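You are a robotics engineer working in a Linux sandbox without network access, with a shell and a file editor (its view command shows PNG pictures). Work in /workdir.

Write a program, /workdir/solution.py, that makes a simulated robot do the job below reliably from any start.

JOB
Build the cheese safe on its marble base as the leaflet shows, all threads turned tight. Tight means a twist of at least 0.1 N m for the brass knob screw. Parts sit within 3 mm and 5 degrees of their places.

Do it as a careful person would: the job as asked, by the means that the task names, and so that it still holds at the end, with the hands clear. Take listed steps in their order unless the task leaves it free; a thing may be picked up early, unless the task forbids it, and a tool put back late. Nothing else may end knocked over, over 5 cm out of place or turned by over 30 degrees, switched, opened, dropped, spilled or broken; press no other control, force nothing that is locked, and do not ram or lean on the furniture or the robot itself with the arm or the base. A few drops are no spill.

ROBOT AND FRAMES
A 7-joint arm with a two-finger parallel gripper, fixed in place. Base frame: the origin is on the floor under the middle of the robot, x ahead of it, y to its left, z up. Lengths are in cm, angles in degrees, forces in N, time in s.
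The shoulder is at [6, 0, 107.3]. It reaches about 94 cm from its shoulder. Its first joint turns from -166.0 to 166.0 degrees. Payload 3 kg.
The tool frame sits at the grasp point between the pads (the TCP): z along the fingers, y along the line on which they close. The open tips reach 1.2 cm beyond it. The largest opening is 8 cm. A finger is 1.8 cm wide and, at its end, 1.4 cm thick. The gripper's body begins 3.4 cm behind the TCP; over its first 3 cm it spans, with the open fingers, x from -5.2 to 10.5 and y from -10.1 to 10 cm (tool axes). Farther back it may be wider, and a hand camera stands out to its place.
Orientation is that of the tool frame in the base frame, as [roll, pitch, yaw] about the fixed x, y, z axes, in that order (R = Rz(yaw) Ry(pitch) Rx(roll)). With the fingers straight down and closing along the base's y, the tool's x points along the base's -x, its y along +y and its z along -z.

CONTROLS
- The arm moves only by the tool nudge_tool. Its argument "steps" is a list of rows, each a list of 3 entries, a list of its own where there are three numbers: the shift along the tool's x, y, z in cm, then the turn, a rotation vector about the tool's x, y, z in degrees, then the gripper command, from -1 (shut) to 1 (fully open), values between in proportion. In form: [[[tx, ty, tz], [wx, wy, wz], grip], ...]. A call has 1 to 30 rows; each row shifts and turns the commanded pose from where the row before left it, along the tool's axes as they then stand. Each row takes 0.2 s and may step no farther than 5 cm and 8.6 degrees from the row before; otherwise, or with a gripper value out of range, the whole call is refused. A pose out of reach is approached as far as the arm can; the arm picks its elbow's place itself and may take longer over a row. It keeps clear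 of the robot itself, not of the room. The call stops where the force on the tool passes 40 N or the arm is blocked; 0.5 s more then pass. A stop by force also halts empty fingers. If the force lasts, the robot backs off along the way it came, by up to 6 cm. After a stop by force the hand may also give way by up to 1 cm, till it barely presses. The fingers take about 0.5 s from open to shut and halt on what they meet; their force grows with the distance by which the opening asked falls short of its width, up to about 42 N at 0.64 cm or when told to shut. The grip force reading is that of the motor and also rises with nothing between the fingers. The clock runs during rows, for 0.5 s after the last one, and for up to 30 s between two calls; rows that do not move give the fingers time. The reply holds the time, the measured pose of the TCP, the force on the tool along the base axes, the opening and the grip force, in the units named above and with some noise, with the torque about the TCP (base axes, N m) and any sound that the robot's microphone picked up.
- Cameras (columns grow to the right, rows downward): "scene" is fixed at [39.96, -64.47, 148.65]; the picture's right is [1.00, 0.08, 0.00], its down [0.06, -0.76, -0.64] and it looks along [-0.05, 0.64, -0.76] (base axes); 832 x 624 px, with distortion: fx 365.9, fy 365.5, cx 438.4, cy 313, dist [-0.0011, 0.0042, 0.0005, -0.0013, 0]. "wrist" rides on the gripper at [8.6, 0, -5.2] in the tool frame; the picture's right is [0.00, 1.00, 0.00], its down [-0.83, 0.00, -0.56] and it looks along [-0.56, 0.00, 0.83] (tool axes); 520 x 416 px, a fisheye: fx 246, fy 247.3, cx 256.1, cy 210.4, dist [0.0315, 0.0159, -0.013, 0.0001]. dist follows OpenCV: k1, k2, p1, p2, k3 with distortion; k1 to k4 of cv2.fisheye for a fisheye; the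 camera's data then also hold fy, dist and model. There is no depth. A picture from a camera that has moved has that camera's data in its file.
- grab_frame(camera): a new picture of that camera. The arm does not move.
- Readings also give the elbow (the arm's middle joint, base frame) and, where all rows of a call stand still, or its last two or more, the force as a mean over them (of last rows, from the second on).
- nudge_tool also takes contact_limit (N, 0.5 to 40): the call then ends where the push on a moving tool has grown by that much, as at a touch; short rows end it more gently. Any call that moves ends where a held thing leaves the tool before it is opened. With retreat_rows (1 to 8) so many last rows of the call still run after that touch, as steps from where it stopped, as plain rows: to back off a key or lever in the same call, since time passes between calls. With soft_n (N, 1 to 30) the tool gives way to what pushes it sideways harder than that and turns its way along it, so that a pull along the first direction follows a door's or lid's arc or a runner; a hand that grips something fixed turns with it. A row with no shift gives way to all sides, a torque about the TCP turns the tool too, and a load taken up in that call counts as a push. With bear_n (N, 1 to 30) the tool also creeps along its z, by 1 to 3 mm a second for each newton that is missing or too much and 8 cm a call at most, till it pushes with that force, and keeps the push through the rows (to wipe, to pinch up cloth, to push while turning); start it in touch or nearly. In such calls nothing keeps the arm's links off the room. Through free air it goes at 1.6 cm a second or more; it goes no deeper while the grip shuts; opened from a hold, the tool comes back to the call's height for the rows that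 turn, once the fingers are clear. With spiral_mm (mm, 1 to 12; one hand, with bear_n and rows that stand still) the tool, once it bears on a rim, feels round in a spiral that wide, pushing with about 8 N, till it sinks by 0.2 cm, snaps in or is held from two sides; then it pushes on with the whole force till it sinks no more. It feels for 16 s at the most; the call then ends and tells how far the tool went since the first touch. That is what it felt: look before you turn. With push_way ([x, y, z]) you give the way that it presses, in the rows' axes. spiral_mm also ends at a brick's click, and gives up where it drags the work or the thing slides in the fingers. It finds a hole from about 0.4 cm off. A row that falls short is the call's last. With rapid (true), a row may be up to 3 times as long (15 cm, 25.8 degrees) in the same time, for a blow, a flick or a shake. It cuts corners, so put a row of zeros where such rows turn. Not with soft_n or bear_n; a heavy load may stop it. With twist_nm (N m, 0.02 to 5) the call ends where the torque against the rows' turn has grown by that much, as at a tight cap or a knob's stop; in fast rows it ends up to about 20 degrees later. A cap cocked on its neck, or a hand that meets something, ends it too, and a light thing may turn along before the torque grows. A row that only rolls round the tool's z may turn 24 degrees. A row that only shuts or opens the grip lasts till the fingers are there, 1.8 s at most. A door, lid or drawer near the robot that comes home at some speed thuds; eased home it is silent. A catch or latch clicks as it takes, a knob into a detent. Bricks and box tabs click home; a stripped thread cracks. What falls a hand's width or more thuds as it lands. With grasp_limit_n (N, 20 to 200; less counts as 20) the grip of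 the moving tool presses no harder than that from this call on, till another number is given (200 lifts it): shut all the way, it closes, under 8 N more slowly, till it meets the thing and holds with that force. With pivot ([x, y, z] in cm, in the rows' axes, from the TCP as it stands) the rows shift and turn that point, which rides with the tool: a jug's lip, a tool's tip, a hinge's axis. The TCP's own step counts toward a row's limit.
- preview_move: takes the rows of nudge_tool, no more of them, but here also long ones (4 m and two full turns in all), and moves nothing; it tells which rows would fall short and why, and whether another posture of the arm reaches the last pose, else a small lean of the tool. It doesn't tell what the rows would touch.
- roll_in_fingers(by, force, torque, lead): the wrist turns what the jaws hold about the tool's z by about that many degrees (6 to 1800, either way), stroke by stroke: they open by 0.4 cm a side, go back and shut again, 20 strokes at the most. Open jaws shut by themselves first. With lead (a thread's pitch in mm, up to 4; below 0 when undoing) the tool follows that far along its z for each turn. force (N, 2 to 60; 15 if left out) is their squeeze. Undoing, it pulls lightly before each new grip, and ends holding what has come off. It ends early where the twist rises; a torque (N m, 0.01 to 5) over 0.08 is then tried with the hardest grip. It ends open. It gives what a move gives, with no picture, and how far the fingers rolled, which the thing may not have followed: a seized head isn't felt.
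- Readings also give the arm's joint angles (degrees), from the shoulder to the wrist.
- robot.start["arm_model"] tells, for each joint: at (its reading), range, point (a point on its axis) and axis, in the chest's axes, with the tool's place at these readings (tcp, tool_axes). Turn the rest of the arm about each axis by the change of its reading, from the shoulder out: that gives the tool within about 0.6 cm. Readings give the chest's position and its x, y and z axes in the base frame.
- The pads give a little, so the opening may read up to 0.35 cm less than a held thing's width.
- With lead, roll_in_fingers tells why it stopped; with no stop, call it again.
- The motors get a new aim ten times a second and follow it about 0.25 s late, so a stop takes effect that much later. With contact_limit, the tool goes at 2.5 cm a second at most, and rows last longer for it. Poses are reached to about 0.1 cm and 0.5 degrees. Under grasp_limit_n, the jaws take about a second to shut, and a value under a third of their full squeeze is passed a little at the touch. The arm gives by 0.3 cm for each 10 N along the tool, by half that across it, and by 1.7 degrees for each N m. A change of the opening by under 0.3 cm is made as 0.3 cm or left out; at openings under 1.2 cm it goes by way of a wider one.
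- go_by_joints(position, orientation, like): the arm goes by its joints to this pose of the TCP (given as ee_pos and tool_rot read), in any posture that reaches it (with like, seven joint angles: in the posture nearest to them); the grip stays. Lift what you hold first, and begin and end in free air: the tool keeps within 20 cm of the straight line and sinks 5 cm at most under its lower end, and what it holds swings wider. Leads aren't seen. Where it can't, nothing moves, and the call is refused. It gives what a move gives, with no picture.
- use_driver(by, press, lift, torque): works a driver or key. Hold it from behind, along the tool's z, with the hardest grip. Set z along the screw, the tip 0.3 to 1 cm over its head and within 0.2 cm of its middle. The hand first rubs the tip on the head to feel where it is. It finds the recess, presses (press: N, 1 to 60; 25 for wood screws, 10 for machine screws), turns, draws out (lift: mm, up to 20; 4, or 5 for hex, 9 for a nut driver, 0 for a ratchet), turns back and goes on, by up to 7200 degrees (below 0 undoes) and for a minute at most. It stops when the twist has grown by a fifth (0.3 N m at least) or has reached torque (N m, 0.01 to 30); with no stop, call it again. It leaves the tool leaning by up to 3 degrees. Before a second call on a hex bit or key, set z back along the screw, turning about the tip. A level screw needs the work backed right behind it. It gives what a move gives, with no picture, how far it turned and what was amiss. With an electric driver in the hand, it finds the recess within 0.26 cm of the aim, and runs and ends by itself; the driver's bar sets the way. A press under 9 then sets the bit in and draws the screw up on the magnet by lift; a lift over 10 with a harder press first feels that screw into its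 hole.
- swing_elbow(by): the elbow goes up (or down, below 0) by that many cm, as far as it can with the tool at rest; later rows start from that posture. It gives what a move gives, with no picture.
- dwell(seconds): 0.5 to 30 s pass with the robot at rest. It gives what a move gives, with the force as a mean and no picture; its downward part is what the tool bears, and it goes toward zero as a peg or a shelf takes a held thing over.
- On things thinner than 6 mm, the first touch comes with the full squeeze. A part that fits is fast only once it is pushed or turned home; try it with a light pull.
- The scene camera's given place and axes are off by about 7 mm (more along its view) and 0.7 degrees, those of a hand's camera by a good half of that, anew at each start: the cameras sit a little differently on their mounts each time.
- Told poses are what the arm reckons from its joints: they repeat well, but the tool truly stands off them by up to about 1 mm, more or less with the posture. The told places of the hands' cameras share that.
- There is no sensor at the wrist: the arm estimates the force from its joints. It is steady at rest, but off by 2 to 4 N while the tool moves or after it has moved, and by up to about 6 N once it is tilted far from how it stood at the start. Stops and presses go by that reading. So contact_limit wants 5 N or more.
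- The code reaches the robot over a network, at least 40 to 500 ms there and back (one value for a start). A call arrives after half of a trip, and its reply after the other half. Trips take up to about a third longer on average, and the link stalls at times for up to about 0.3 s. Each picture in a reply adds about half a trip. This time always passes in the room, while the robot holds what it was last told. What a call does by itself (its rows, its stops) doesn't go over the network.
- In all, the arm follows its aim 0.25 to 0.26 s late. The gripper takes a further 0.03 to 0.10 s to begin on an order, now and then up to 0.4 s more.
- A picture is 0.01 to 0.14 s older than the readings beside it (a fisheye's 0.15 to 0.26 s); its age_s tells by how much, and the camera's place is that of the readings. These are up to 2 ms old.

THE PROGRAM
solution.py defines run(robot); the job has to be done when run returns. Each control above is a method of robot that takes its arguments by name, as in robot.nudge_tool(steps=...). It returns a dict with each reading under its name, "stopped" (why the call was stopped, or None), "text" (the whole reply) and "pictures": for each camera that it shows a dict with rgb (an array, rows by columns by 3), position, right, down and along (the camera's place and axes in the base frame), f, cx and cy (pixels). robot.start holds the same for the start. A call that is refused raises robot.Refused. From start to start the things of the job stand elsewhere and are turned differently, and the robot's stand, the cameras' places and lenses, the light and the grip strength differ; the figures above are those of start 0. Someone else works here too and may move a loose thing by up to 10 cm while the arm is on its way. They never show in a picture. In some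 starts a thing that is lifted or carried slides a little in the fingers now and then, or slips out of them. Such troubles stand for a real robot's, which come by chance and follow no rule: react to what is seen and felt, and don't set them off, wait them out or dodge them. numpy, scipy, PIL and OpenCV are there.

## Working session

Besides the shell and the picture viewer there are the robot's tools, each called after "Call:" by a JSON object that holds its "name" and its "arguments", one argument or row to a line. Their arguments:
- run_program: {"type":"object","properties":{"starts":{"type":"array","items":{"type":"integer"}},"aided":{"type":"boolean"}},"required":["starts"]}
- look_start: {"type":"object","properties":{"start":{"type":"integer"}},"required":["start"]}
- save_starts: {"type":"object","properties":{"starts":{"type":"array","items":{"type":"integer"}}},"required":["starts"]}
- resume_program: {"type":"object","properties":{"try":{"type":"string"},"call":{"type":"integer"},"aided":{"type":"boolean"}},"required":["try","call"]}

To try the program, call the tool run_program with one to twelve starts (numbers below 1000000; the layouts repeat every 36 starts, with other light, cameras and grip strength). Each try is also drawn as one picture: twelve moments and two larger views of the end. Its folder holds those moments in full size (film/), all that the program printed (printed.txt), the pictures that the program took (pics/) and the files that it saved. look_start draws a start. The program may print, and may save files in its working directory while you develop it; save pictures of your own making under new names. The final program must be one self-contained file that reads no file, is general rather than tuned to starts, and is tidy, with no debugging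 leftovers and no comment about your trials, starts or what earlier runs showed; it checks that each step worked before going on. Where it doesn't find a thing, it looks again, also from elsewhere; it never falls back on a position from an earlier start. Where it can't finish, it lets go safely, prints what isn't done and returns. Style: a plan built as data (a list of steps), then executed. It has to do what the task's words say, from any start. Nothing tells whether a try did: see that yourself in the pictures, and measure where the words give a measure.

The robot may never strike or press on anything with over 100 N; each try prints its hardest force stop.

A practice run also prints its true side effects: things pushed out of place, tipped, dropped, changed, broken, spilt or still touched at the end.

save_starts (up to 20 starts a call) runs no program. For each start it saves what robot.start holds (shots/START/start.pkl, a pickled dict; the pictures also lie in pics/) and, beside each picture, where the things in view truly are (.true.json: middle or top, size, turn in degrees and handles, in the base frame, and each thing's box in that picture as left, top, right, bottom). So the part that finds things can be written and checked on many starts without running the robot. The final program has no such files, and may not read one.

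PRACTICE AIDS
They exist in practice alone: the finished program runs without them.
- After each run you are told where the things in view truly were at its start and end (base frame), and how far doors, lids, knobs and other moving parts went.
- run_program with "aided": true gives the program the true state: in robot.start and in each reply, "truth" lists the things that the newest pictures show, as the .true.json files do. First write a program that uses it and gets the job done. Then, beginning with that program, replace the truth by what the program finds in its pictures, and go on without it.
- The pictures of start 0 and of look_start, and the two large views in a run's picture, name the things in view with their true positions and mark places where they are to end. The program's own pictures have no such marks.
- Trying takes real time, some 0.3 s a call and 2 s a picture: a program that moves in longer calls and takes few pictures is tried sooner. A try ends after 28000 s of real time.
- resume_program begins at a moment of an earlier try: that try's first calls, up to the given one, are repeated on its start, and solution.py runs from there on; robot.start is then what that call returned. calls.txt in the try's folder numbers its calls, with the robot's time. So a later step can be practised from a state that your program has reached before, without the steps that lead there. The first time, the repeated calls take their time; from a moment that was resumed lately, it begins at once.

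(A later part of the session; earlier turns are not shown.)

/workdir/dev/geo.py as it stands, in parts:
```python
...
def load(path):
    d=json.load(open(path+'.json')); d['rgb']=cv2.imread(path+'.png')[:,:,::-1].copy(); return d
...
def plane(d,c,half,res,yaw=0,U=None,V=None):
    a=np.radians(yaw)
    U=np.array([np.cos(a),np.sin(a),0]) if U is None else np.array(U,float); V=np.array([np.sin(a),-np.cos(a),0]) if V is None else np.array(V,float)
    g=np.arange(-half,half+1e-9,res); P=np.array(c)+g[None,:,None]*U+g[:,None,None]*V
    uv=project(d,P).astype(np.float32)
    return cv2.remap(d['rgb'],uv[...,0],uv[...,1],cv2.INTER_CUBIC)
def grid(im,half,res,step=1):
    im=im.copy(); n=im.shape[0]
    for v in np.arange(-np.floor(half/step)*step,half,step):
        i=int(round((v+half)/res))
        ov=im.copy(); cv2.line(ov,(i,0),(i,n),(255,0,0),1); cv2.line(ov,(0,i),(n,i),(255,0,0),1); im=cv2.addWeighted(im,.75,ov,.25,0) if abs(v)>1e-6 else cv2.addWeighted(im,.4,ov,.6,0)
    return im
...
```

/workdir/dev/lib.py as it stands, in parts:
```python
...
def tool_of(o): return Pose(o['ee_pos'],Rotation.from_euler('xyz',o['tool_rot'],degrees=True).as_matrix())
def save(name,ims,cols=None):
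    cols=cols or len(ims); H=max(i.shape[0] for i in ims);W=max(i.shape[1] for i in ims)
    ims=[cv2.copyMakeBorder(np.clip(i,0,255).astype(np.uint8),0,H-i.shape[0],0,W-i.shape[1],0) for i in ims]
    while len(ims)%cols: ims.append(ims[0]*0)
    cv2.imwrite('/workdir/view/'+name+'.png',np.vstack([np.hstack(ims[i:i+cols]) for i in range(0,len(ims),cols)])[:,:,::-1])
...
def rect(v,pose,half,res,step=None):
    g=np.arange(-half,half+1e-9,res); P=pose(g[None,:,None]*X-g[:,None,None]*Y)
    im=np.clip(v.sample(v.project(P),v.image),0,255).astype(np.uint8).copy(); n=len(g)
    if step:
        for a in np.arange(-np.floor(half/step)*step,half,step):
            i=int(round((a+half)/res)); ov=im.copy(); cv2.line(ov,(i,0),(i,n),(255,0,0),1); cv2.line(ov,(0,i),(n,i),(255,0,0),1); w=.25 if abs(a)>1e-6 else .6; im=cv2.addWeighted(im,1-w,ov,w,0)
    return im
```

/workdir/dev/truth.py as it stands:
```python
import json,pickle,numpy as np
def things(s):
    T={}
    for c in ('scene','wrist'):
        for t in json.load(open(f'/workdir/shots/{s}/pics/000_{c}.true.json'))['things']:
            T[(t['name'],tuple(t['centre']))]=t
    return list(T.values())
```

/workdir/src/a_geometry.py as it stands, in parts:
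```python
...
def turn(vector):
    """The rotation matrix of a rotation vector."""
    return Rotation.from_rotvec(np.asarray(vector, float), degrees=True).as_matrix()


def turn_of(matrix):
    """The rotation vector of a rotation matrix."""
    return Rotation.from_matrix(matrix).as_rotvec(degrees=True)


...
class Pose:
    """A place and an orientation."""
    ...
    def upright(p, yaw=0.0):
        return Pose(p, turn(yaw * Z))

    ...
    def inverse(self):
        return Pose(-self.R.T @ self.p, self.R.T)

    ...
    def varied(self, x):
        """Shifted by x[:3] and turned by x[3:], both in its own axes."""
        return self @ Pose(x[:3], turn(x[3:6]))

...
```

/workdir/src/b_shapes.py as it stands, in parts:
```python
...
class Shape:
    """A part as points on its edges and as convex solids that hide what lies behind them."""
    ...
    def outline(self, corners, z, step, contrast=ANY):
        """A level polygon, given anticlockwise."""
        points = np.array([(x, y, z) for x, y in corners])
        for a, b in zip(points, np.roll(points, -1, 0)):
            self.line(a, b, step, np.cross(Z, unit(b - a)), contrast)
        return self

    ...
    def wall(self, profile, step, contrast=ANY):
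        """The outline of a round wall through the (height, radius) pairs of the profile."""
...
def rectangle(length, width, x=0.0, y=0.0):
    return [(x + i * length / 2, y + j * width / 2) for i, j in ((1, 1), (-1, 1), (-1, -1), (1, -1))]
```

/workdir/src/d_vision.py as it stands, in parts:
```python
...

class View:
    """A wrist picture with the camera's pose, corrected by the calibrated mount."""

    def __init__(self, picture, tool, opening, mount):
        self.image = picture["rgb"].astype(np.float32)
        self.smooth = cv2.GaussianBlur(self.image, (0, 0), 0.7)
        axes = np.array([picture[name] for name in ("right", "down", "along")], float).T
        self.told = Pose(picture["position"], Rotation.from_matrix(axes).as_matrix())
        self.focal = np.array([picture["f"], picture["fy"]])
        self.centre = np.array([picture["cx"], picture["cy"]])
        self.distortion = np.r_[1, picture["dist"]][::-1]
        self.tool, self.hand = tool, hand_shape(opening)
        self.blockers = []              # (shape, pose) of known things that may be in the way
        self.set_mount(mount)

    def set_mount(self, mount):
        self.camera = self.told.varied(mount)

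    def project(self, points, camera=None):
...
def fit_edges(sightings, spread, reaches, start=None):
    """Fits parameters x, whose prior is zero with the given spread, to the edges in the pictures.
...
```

View /workdir/view/a.png

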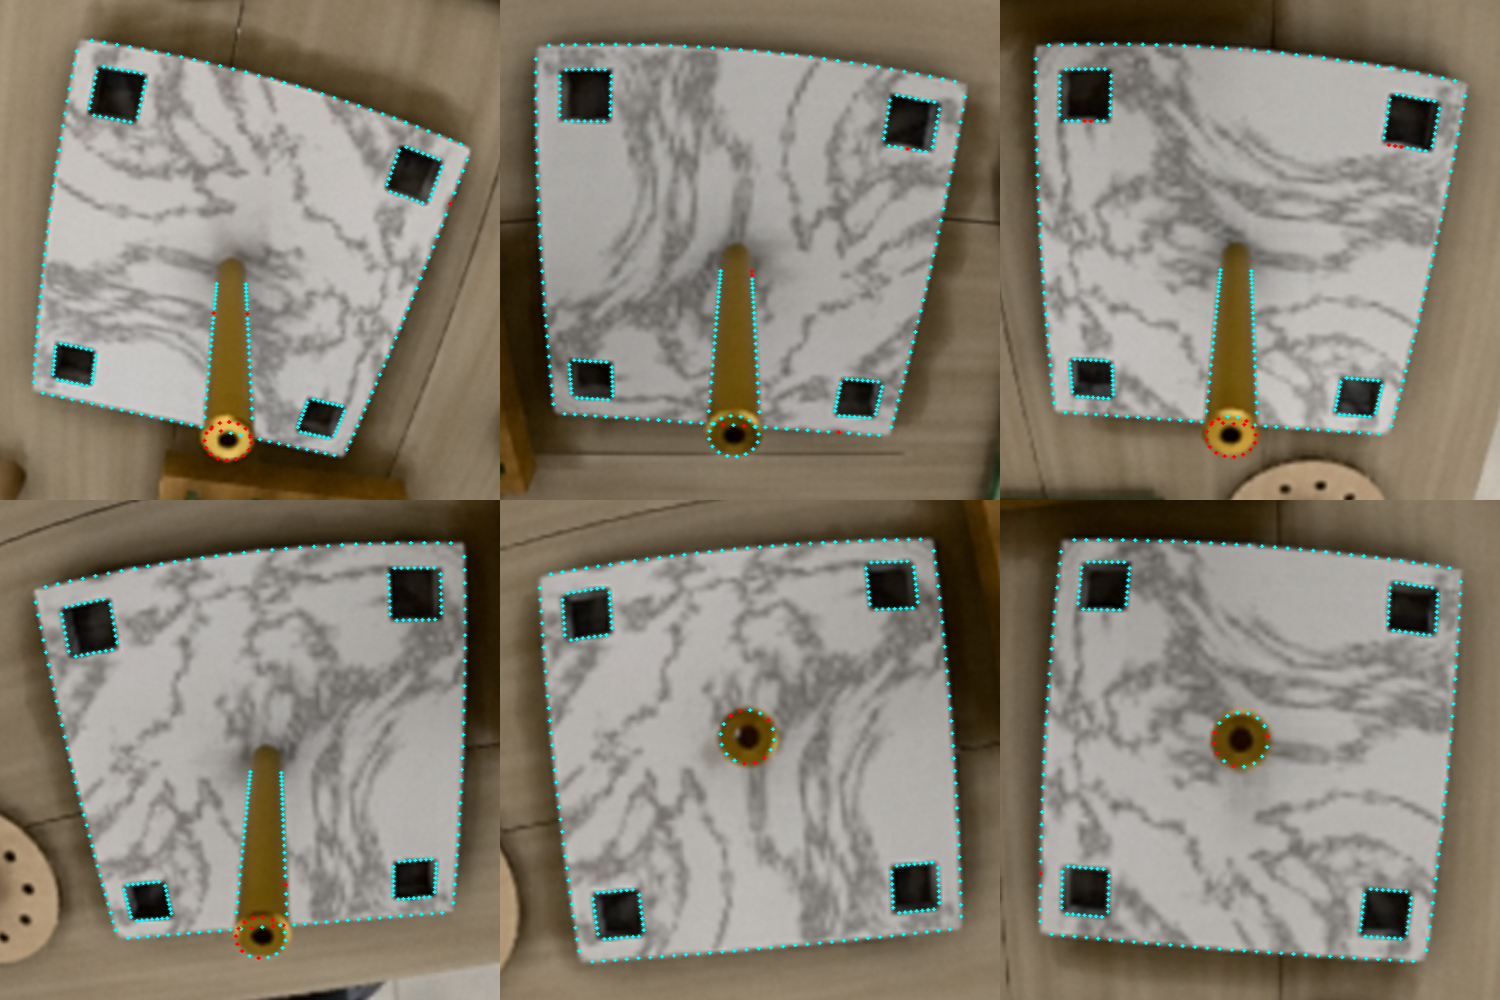

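```bash
cd /workdir/dev; cat > m2.py <<'E'
from lib import *
np.set_printoptions(suppress=True,precision=3,linewidth=150)
log=pickle.load(open('/workdir/runs/007_start0/log.pkl','rb'))
m0=np.array([8.63,0,-5.26])
for tag,o,p,t in log:
    v=View(p,tool_of(o),o['width'],np.zeros(6)); T=tool_of(o)
    print(tag,np.array(o['ee_pos']),v.told.p-T(m0),turn_of((T.inverse()@v.told).R))
for s in range(0,36,3):
    o=pickle.load(open(f'/workdir/shots/{s}/start.pkl','rb')); p=o['pictures']['wrist']; T=tool_of(o);v=View(p,T,8,np.zeros(6))
    print(s,(T.inverse()@v.told).p,turn_of((T.inverse()@v.told).R),p['f'],p['cx'],p['cy'],p['dist'],p['rgb'].shape)
E
python3 m2.py
```

```text
top [ 54.92  -0.01 107.98] [0.01 0.13 0.02] [-26.779 -26.774  87.149]
base [62.   -5.44 96.99] [-0.025  0.119 -0.005] [-26.779 -26.756  87.074]
base [62.02 -5.52 97.01] [-0.019  0.109  0.015] [-26.786 -26.791  87.119]
base [61.93 -5.52 97.01] [0.01  0.109 0.005] [-26.837 -26.837  87.117]
base [61.98 -5.5  97.02] [0.005 0.095 0.005] [-26.795 -26.865  87.09 ]
base [56.07 -4.48 97.  ] [0.032 0.119 0.035] [-26.765 -26.836  87.064]
base [62.03  0.48 96.99] [0.009 0.042 0.015] [-26.899 -26.797  87.118]
base [68.   -5.57 97.  ] [-0.022  0.11   0.005] [-26.812 -26.734  87.079]
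base [ 63.09 -11.43  97.02] [-0.019  0.156  0.045] [-26.785 -26.772  87.126]
base [ 48.03  -5.53 100.01] [0.014 0.107 0.01 ] [-26.768 -26.723  87.107]
base [ 61.97  -5.58 105.92] [0.028 0.084 0.04 ] [-26.817 -26.698  87.083]
posts [54.24 27.56 91.04] [ 0.022  0.099 -0.005] [-26.755 -26.784  87.159]
posts [54.23 27.63 90.96] [0.018 0.101 0.005] [-26.863 -26.823  87.14 ]
posts [54.18 27.54 90.95] [0.019 0.091 0.015] [-26.8   -26.896  87.085]
shelf [57.54 12.99 84.01] [-0.002  0.092  0.02 ] [-26.843 -26.786  87.117]
shelf [57.63 12.92 84.06] [ 0.01  0.14 -0.01] [-26.849 -26.777  87.153]
roof [75.44 20.21 84.93] [-0.03  0.09  0.02] [-26.824 -26.799  87.144]
roof [75.32 20.18 84.96] [-0.014  0.118  0.03 ] [-26.778 -26.802  87.079]
knob [ 82.66 -12.42  81.04] [0.001 0.108 0.01 ] [-26.762 -26.768  87.078]
knob [ 82.68 -12.43  90.02] [-0.006  0.112 -0.03 ] [-26.886 -26.859  87.104]
sleeve [ 49.37 -22.28  82.06] [-0.04   0.109  0.   ] [-26.761 -26.803  87.136]
sleeve [ 49.28 -22.12  82.  ] [-0.009  0.118  0.01 ] [-26.799 -26.82   87.058]
panel [ 66.05 -25.68  89.03] [0.008 0.115 0.02 ] [-26.767 -26.734  87.131]
panel [ 65.96 -25.71  89.01] [0.002 0.138 0.02 ] [-26.76  -26.864  87.097]
panel [ 59.36 -27.2   88.95] [-0.     0.093  0.03 ] [-26.817 -26.746  87.105]
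driver [ 68.49 -42.11  99.03] [ 0.01   0.097 -0.01 ] [-26.789 -26.767  87.112]
driver [ 68.51 -42.01  99.03] [-0.016  0.111 -0.005] [-26.741 -26.864  87.106]
driver [ 68.43 -42.08  99.  ] [0.011 0.081 0.005] [-26.834 -26.862  87.086]
driver [ 54.62 -34.05  91.99] [-0.014  0.102  0.019] [-26.747 -26.804  87.121]
0 [ 8.64  0.09 -5.25] [-26.779 -26.774  87.146] 246.0 256.1 210.4 [ 0.032  0.016 -0.013  0.   ] (416, 520, 3)
3 [ 8.651  0.076 -5.275] [-26.841 -26.788  87.09 ] 246.0 256.1 210.4 [ 0.032  0.016 -0.013  0.   ] (416, 520, 3)
6 [ 8.46  -0.079 -5.14 ] [-26.763 -26.822  86.991] 246.0 256.1 210.4 [ 0.032  0.016 -0.013  0.   ] (416, 520, 3)
9 [ 8.69   0.039 -5.25 ] [-26.795 -26.813  87.064] 246.0 256.1 210.4 [ 0.032  0.016 -0.013  0.   ] (416, 520, 3)
12 [ 8.76   0.048 -5.25 ] [-26.677 -26.826  87.045] 246.0 256.1 210.4 [ 0.032  0.016 -0.013  0.   ] (416, 520, 3)
15 [ 8.749  0.02  -5.245] [-26.892 -26.906  87.061] 246.0 256.1 210.4 [ 0.032  0.016 -0.013  0.   ] (416, 520, 3)
18 [ 8.75 -0.05 -5.29] [-26.788 -26.796  87.056] 246.0 256.1 210.4 [ 0.032  0.016 -0.013  0.   ] (416, 520, 3)
21 [ 8.72 -0.01 -5.26] [-26.863 -26.901  87.071] 246.0 256.1 210.4 [ 0.032  0.016 -0.013  0.   ] (416, 520, 3)
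24 [ 8.701  0.04  -5.265] [-26.835 -26.783  87.062] 246.0 256.1 210.4 [ 0.032  0.016 -0.013  0.   ] (416, 520, 3)
27 [ 8.54  -0.031 -5.28 ] [-26.768 -26.716  87.06 ] 246.0 256.1 210.4 [ 0.032  0.016 -0.013  0.   ] (416, 520, 3)
30 [ 8.57 -0.06 -5.25] [-26.807 -26.908  87.157] 246.0 256.1 210.4 [ 0.032  0.016 -0.013  0.   ] (416, 520, 3)
33 [ 8.54 -0.06 -5.28] [-26.827 -26.784  86.989] 246.0 256.1 210.4 [ 0.032  0.016 -0.013  0.   ] (416, 520, 3)
```

```bash
cd /workdir; python3 - <<'E'
s=open('src/d_vision.py').read()
a=s.index('class View:'); b=s.index('        self.focal')
s=s[:a]+'''def told_camera(picture):
    axes = np.array([picture[name] for name in ("right", "down", "along")], float).T
    return Pose(picture["position"], Rotation.from_matrix(axes).as_matrix())


class View:
    """A wrist picture with the tool's pose and the camera's mount on the tool."""

    def __init__(self, picture, tool, opening, mount):
        self.image = picture["rgb"].astype(np.float32)
        self.smooth = cv2.GaussianBlur(self.image, (0, 0), 0.7)
'''+s[b:]
s=s.replace('''        self.set_mount(mount)

    def set_mount(self, mount):
        self.camera = self.told.varied(mount)
''','''        self.camera = tool @ mount
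''')
open('src/d_vision.py','w').write(s)
E
cat >> dev/lib.py <<'E'
np.set_printoptions(suppress=True,precision=3,linewidth=150)
def S(p,s=1,sy=None): return Pose(p,np.diag([s,s if sy is None else sy,1]))
E
cat > dev/m3.py <<'E'
from lib import *
log=pickle.load(open('/workdir/runs/007_start0/log.pkl','rb'))
M0=tool_of(log[0][1]).inverse()@told_camera(log[0][2])
V={}
for tag,o,p,t in log:
    V.setdefault(tag,[]).append(View(p,Pose(o['ee_pos'],told_camera(p).R@M0.R.T),o['width'],M0))
sock=Shape().outline(rectangle(2.3,2.3),0,.35,DARK)
out=Shape().outline(rectangle(18.4,18.4),0,.6,WHITE)
hole=Shape().ring(.27,0,16,DARK)
rod=Shape().wall([(4,.68),(15.5,.68)],.5)
B0=Pose.upright([62,-5.5,74],-95)
def mk(views,full):
    L=[]
    for v in views:
        def base(x): return B0.varied([x[6],x[7],x[8],0,0,x[9]])
        for i in(1,-1):
            for j in (1,-1): L.append((v,sock,lambda x,v=v,i=i,j=j:(base(x)@S([i*(7+x[10]),j*(7+x[10]),2.2+x[11]],1+x[12]/2.3),v.tool@M0.varied(x))))
        L.append((v,out,lambda x,v=v:(base(x)@S([0,0,2.2+x[11]],1+x[13]/18.4),v.tool@M0.varied(x))))
        if full: L.append((v,hole,lambda x,v=v:(base(x)@S([0,0,16.15+x[14]],1+x[15]/.27),v.tool@M0.varied(x))))
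        L.append((v,rod,lambda x,v=v:(base(x)@S([0,0,0],1+x[16]/.68),v.tool@M0.varied(x))))
    return L
sp=[.5]*3+[.7]*3+[1,1,0,2,.2,.3,.2,.2,.3,.1,.1]
f=fit_edges(mk(V['base'],0),sp,(8,8,6,4,3,2))
f=fit_edges(mk(V['base'],1),sp,(2,2,1.5,1.5),f.x)
print(f.quality,f.count,'mount',f.x[:6],'pose',f.x[6:10],'pitch,top,sock,outline,rodtop,hole,rod',f.x[10:])
M=M0.varied(f.x)
for L in V.values():
    for v in L: v.camera=v.tool@M
pickle.dump(V,open('/tmp/V.pkl','wb'))
def ring(tag,c,r,con,sp=(.3,.3,.3,.2)):
    sh=Shape().ring(r,0,30,con)
    f=fit_edges([(v,sh,lambda x,v=v:(S(np.array(c)+x[:3],1+x[3]/r),v.camera)) for v in V[tag]],sp,(4,3,2,2,1.5,1.5))
    print(tag,'ring',np.array(c)+f.x[:3],'r',round(r+f.x[3],3),round(f.quality,2))
def box(tag,c,yaw,a,b,con):
    sh=Shape().outline(rectangle(a,b),0,max(a,b)/15,con)
    f=fit_edges([(v,sh,lambda x,v=v:(Pose.upright(np.array(c)+x[:3],yaw+x[3])@S([0,0,0],1+x[4]/a,1+x[5]/b),v.camera)) for v in V[tag]],[.3,.3,.3,2,.2,.2],(4,3,2,2,1.5,1.5))
    print(tag,'box',np.array(c)+f.x[:3],round(yaw+f.x[3],2),round(a+f.x[4],3),round(b+f.x[5],3),round(f.quality,2))
ring('shelf',[57.6,13,76.2],.75,DARK);ring('shelf',[57.6,13,76.2],1.4,ANY);ring('shelf',[57.6,13,74.6],5.4,ANY)
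ring('roof',[75.4,20.2,76.8],.78,DARK);ring('roof',[75.4,20.2,76.8],2.25,ANY);box('roof',[75.4,20.2,75],2,18,18,GREEN)
ring('knob',[82.7,-12.4,76],.33,DARK)
ring('sleeve',[49.3,-22.2,78.2],.78,DARK);ring('sleeve',[49.3,-22.2,78.2],1.2,ANY)
box('posts',[54.2,27.6,76.2],-84,11,11,ANY)
box('panel',[68,-25.7,76.6],-90,15,16,ANY)
box('panel',[66,-25.7,84.7],-90,12.9,.6,ANY)
box('driver',[66.2,-40.6,78.5],-125,6,11,ANY)
ims=[rect(V['posts'][0],Pose.upright([50.9,30.3,86.8],-84),2,.008,.5),rect(V['shelf'][0],Pose.upright([57.6,13,74.6],-101),6,.024,1),
rect(V['panel'][2],Pose([61.7,-25.8,79.7],np.array([[0,-1,0],[0,0,1],[-1,0,0]]).T),7.5,.03,1),
rect(V['driver'][3],Pose([68.5,-42.1,84.8],turn(-30*Z)@np.array([[0,-1,0],[0,0,1],[-1,0,0]]).T),11,.044,1),
rect(V['sleeve'][0],Pose.upright([49.3,-22.2,78.2],0),2,.008,.5),rect(V['panel'][1],Pose.upright([68,-25.7,76.6],-90),9,.036,1)]
save('a',ims,3)
save('b',[v.image for v in V['driver']]+[V['panel'][1].image,V['panel'][2].image],3)
E
cd dev; python3 m3.py
```

```text
0.9796137339055794 2796 mount [ 0.111 -0.014  0.53  -0.073  0.222  0.149] pose [-0.04   0.004  0.     0.239] pitch,top,sock,outline,rodtop,hole,rod [-0.009 -0.05  -0.051 -0.045 -0.065 -0.014 -0.014]
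shelf ring [57.576 12.968 76.143] r 0.726 1.0
shelf ring [57.576 12.973 76.117] r 1.396 0.98
shelf ring [57.575 12.971 74.535] r 5.397 1.0
roof ring [75.457 20.201 76.727] r 0.748 1.0
roof ring [75.452 20.203 76.714] r 2.204 1.0
roof box [75.446 20.202 75.068] 1.99 17.971 18.0 1.0
knob ring [ 82.684 -12.357  75.947] r 0.296 1.0
sleeve ring [ 49.357 -22.23   78.035] r 0.739 0.87
sleeve ring [ 49.355 -22.23   78.135] r 1.195 0.97
posts box [54.157 27.656 76.129] -83.58 10.963 10.949 0.63
panel box [ 67.972 -25.714  76.517] -89.78 14.982 15.943 0.65
panel box [ 65.979 -25.735  84.577] -89.79 12.861 0.581 1.0
driver box [ 66.166 -40.525  78.417] -124.74 5.98 10.977 0.94
```

View /workdir/view/a.png

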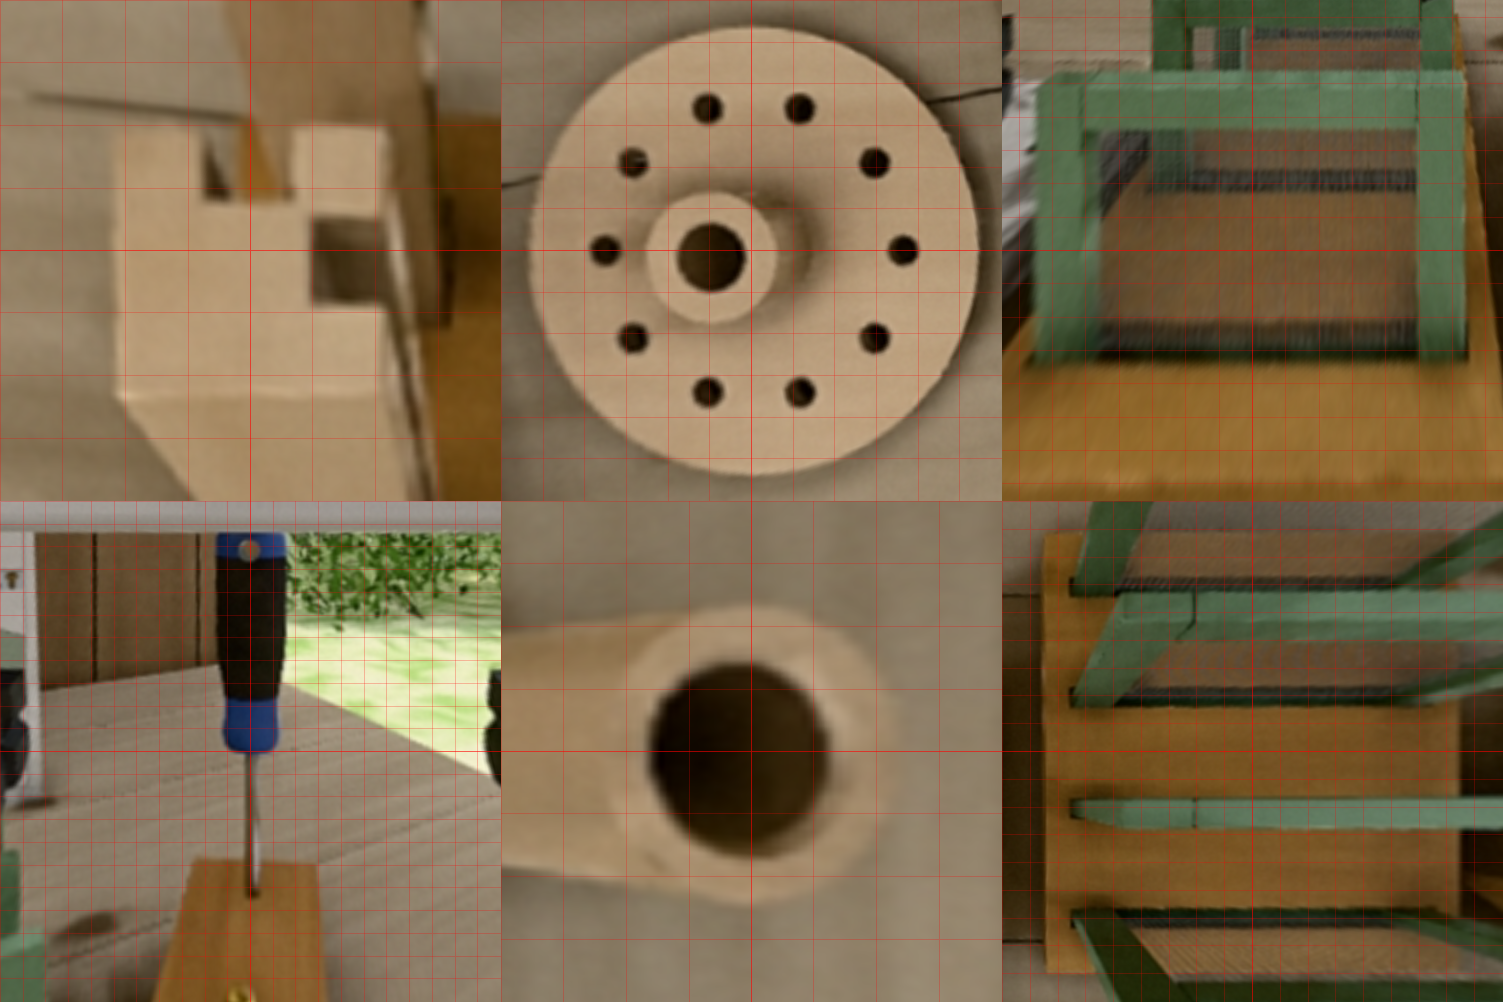

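View /workdir/view/b.png

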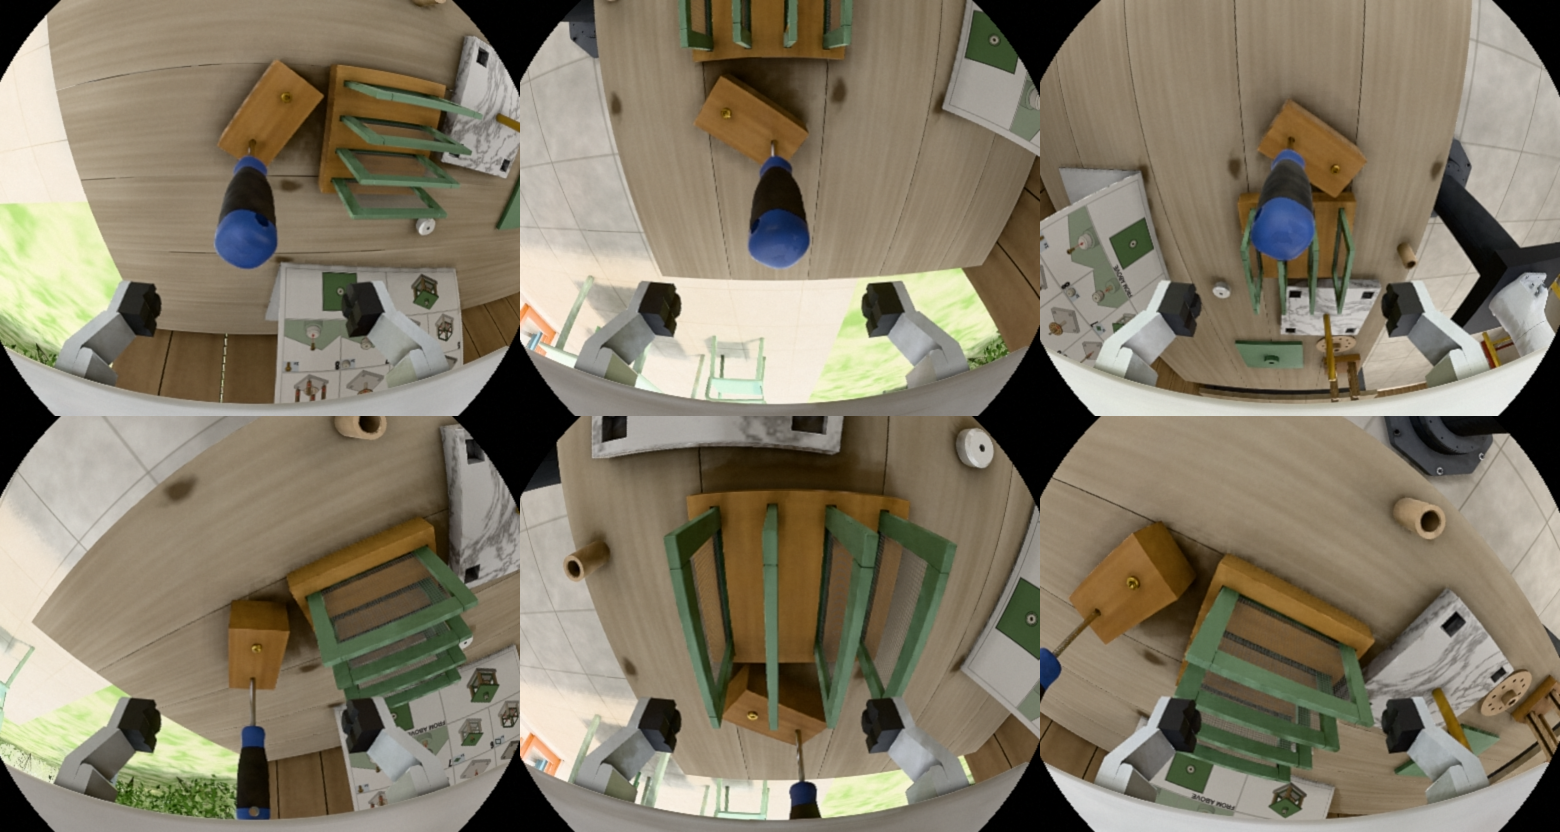

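```bash
cd /workdir/dev; cat > m4.py <<'E'
from geo import *
import pickle
ims=[]
for s,U in ((0,[1,0,0]),(32,[1,0,0]),(34,[1,0,0]),(2,[1,0,0]),(1,[1,0,0]),(23,[0,1,0])):
    o=pickle.load(open(f'/workdir/shots/{s}/start.pkl','rb')); d=o['pictures']['scene']
    ims.append(grid(plane(d,np.array(o['ee_pos'])+[0,0,10],17,.068,U=U,V=[0,0,-1]),17,.068,5))
save('a',ims,3)
E
python3 m4.py; python3 - <<'E'
import sys; sys.path.insert(0,'/workdir/dev')
from truth import *
print([round(np.hypot(t['centre'][0]-6,t['centre'][1])) for s in range(36) for t in things(s) if t['name']=='marble base'])
print([t for t in things(22) if t['name']=='leaflet'])
E
```

```text
[56, 65, 65, 70, 66, 61, 52, 70, 57, 56, 56, 70, 63, 69, 64, 62, 61, 61, 63, 53, 66, 53, 57, 67, 68, 54, 65, 48, 59, 79, 61, 61, 51, 72, 56, 65]
[{'name': 'leaflet', 'centre': [74.5, 55.0, 87.3], 'size': [42.0, 19.3, 26.5], 'yaw': -47.0, 'tilt': 0, 'foot_top_z': [74.0, 100.5], 'box': [214, 224, 434, 390]}]
```

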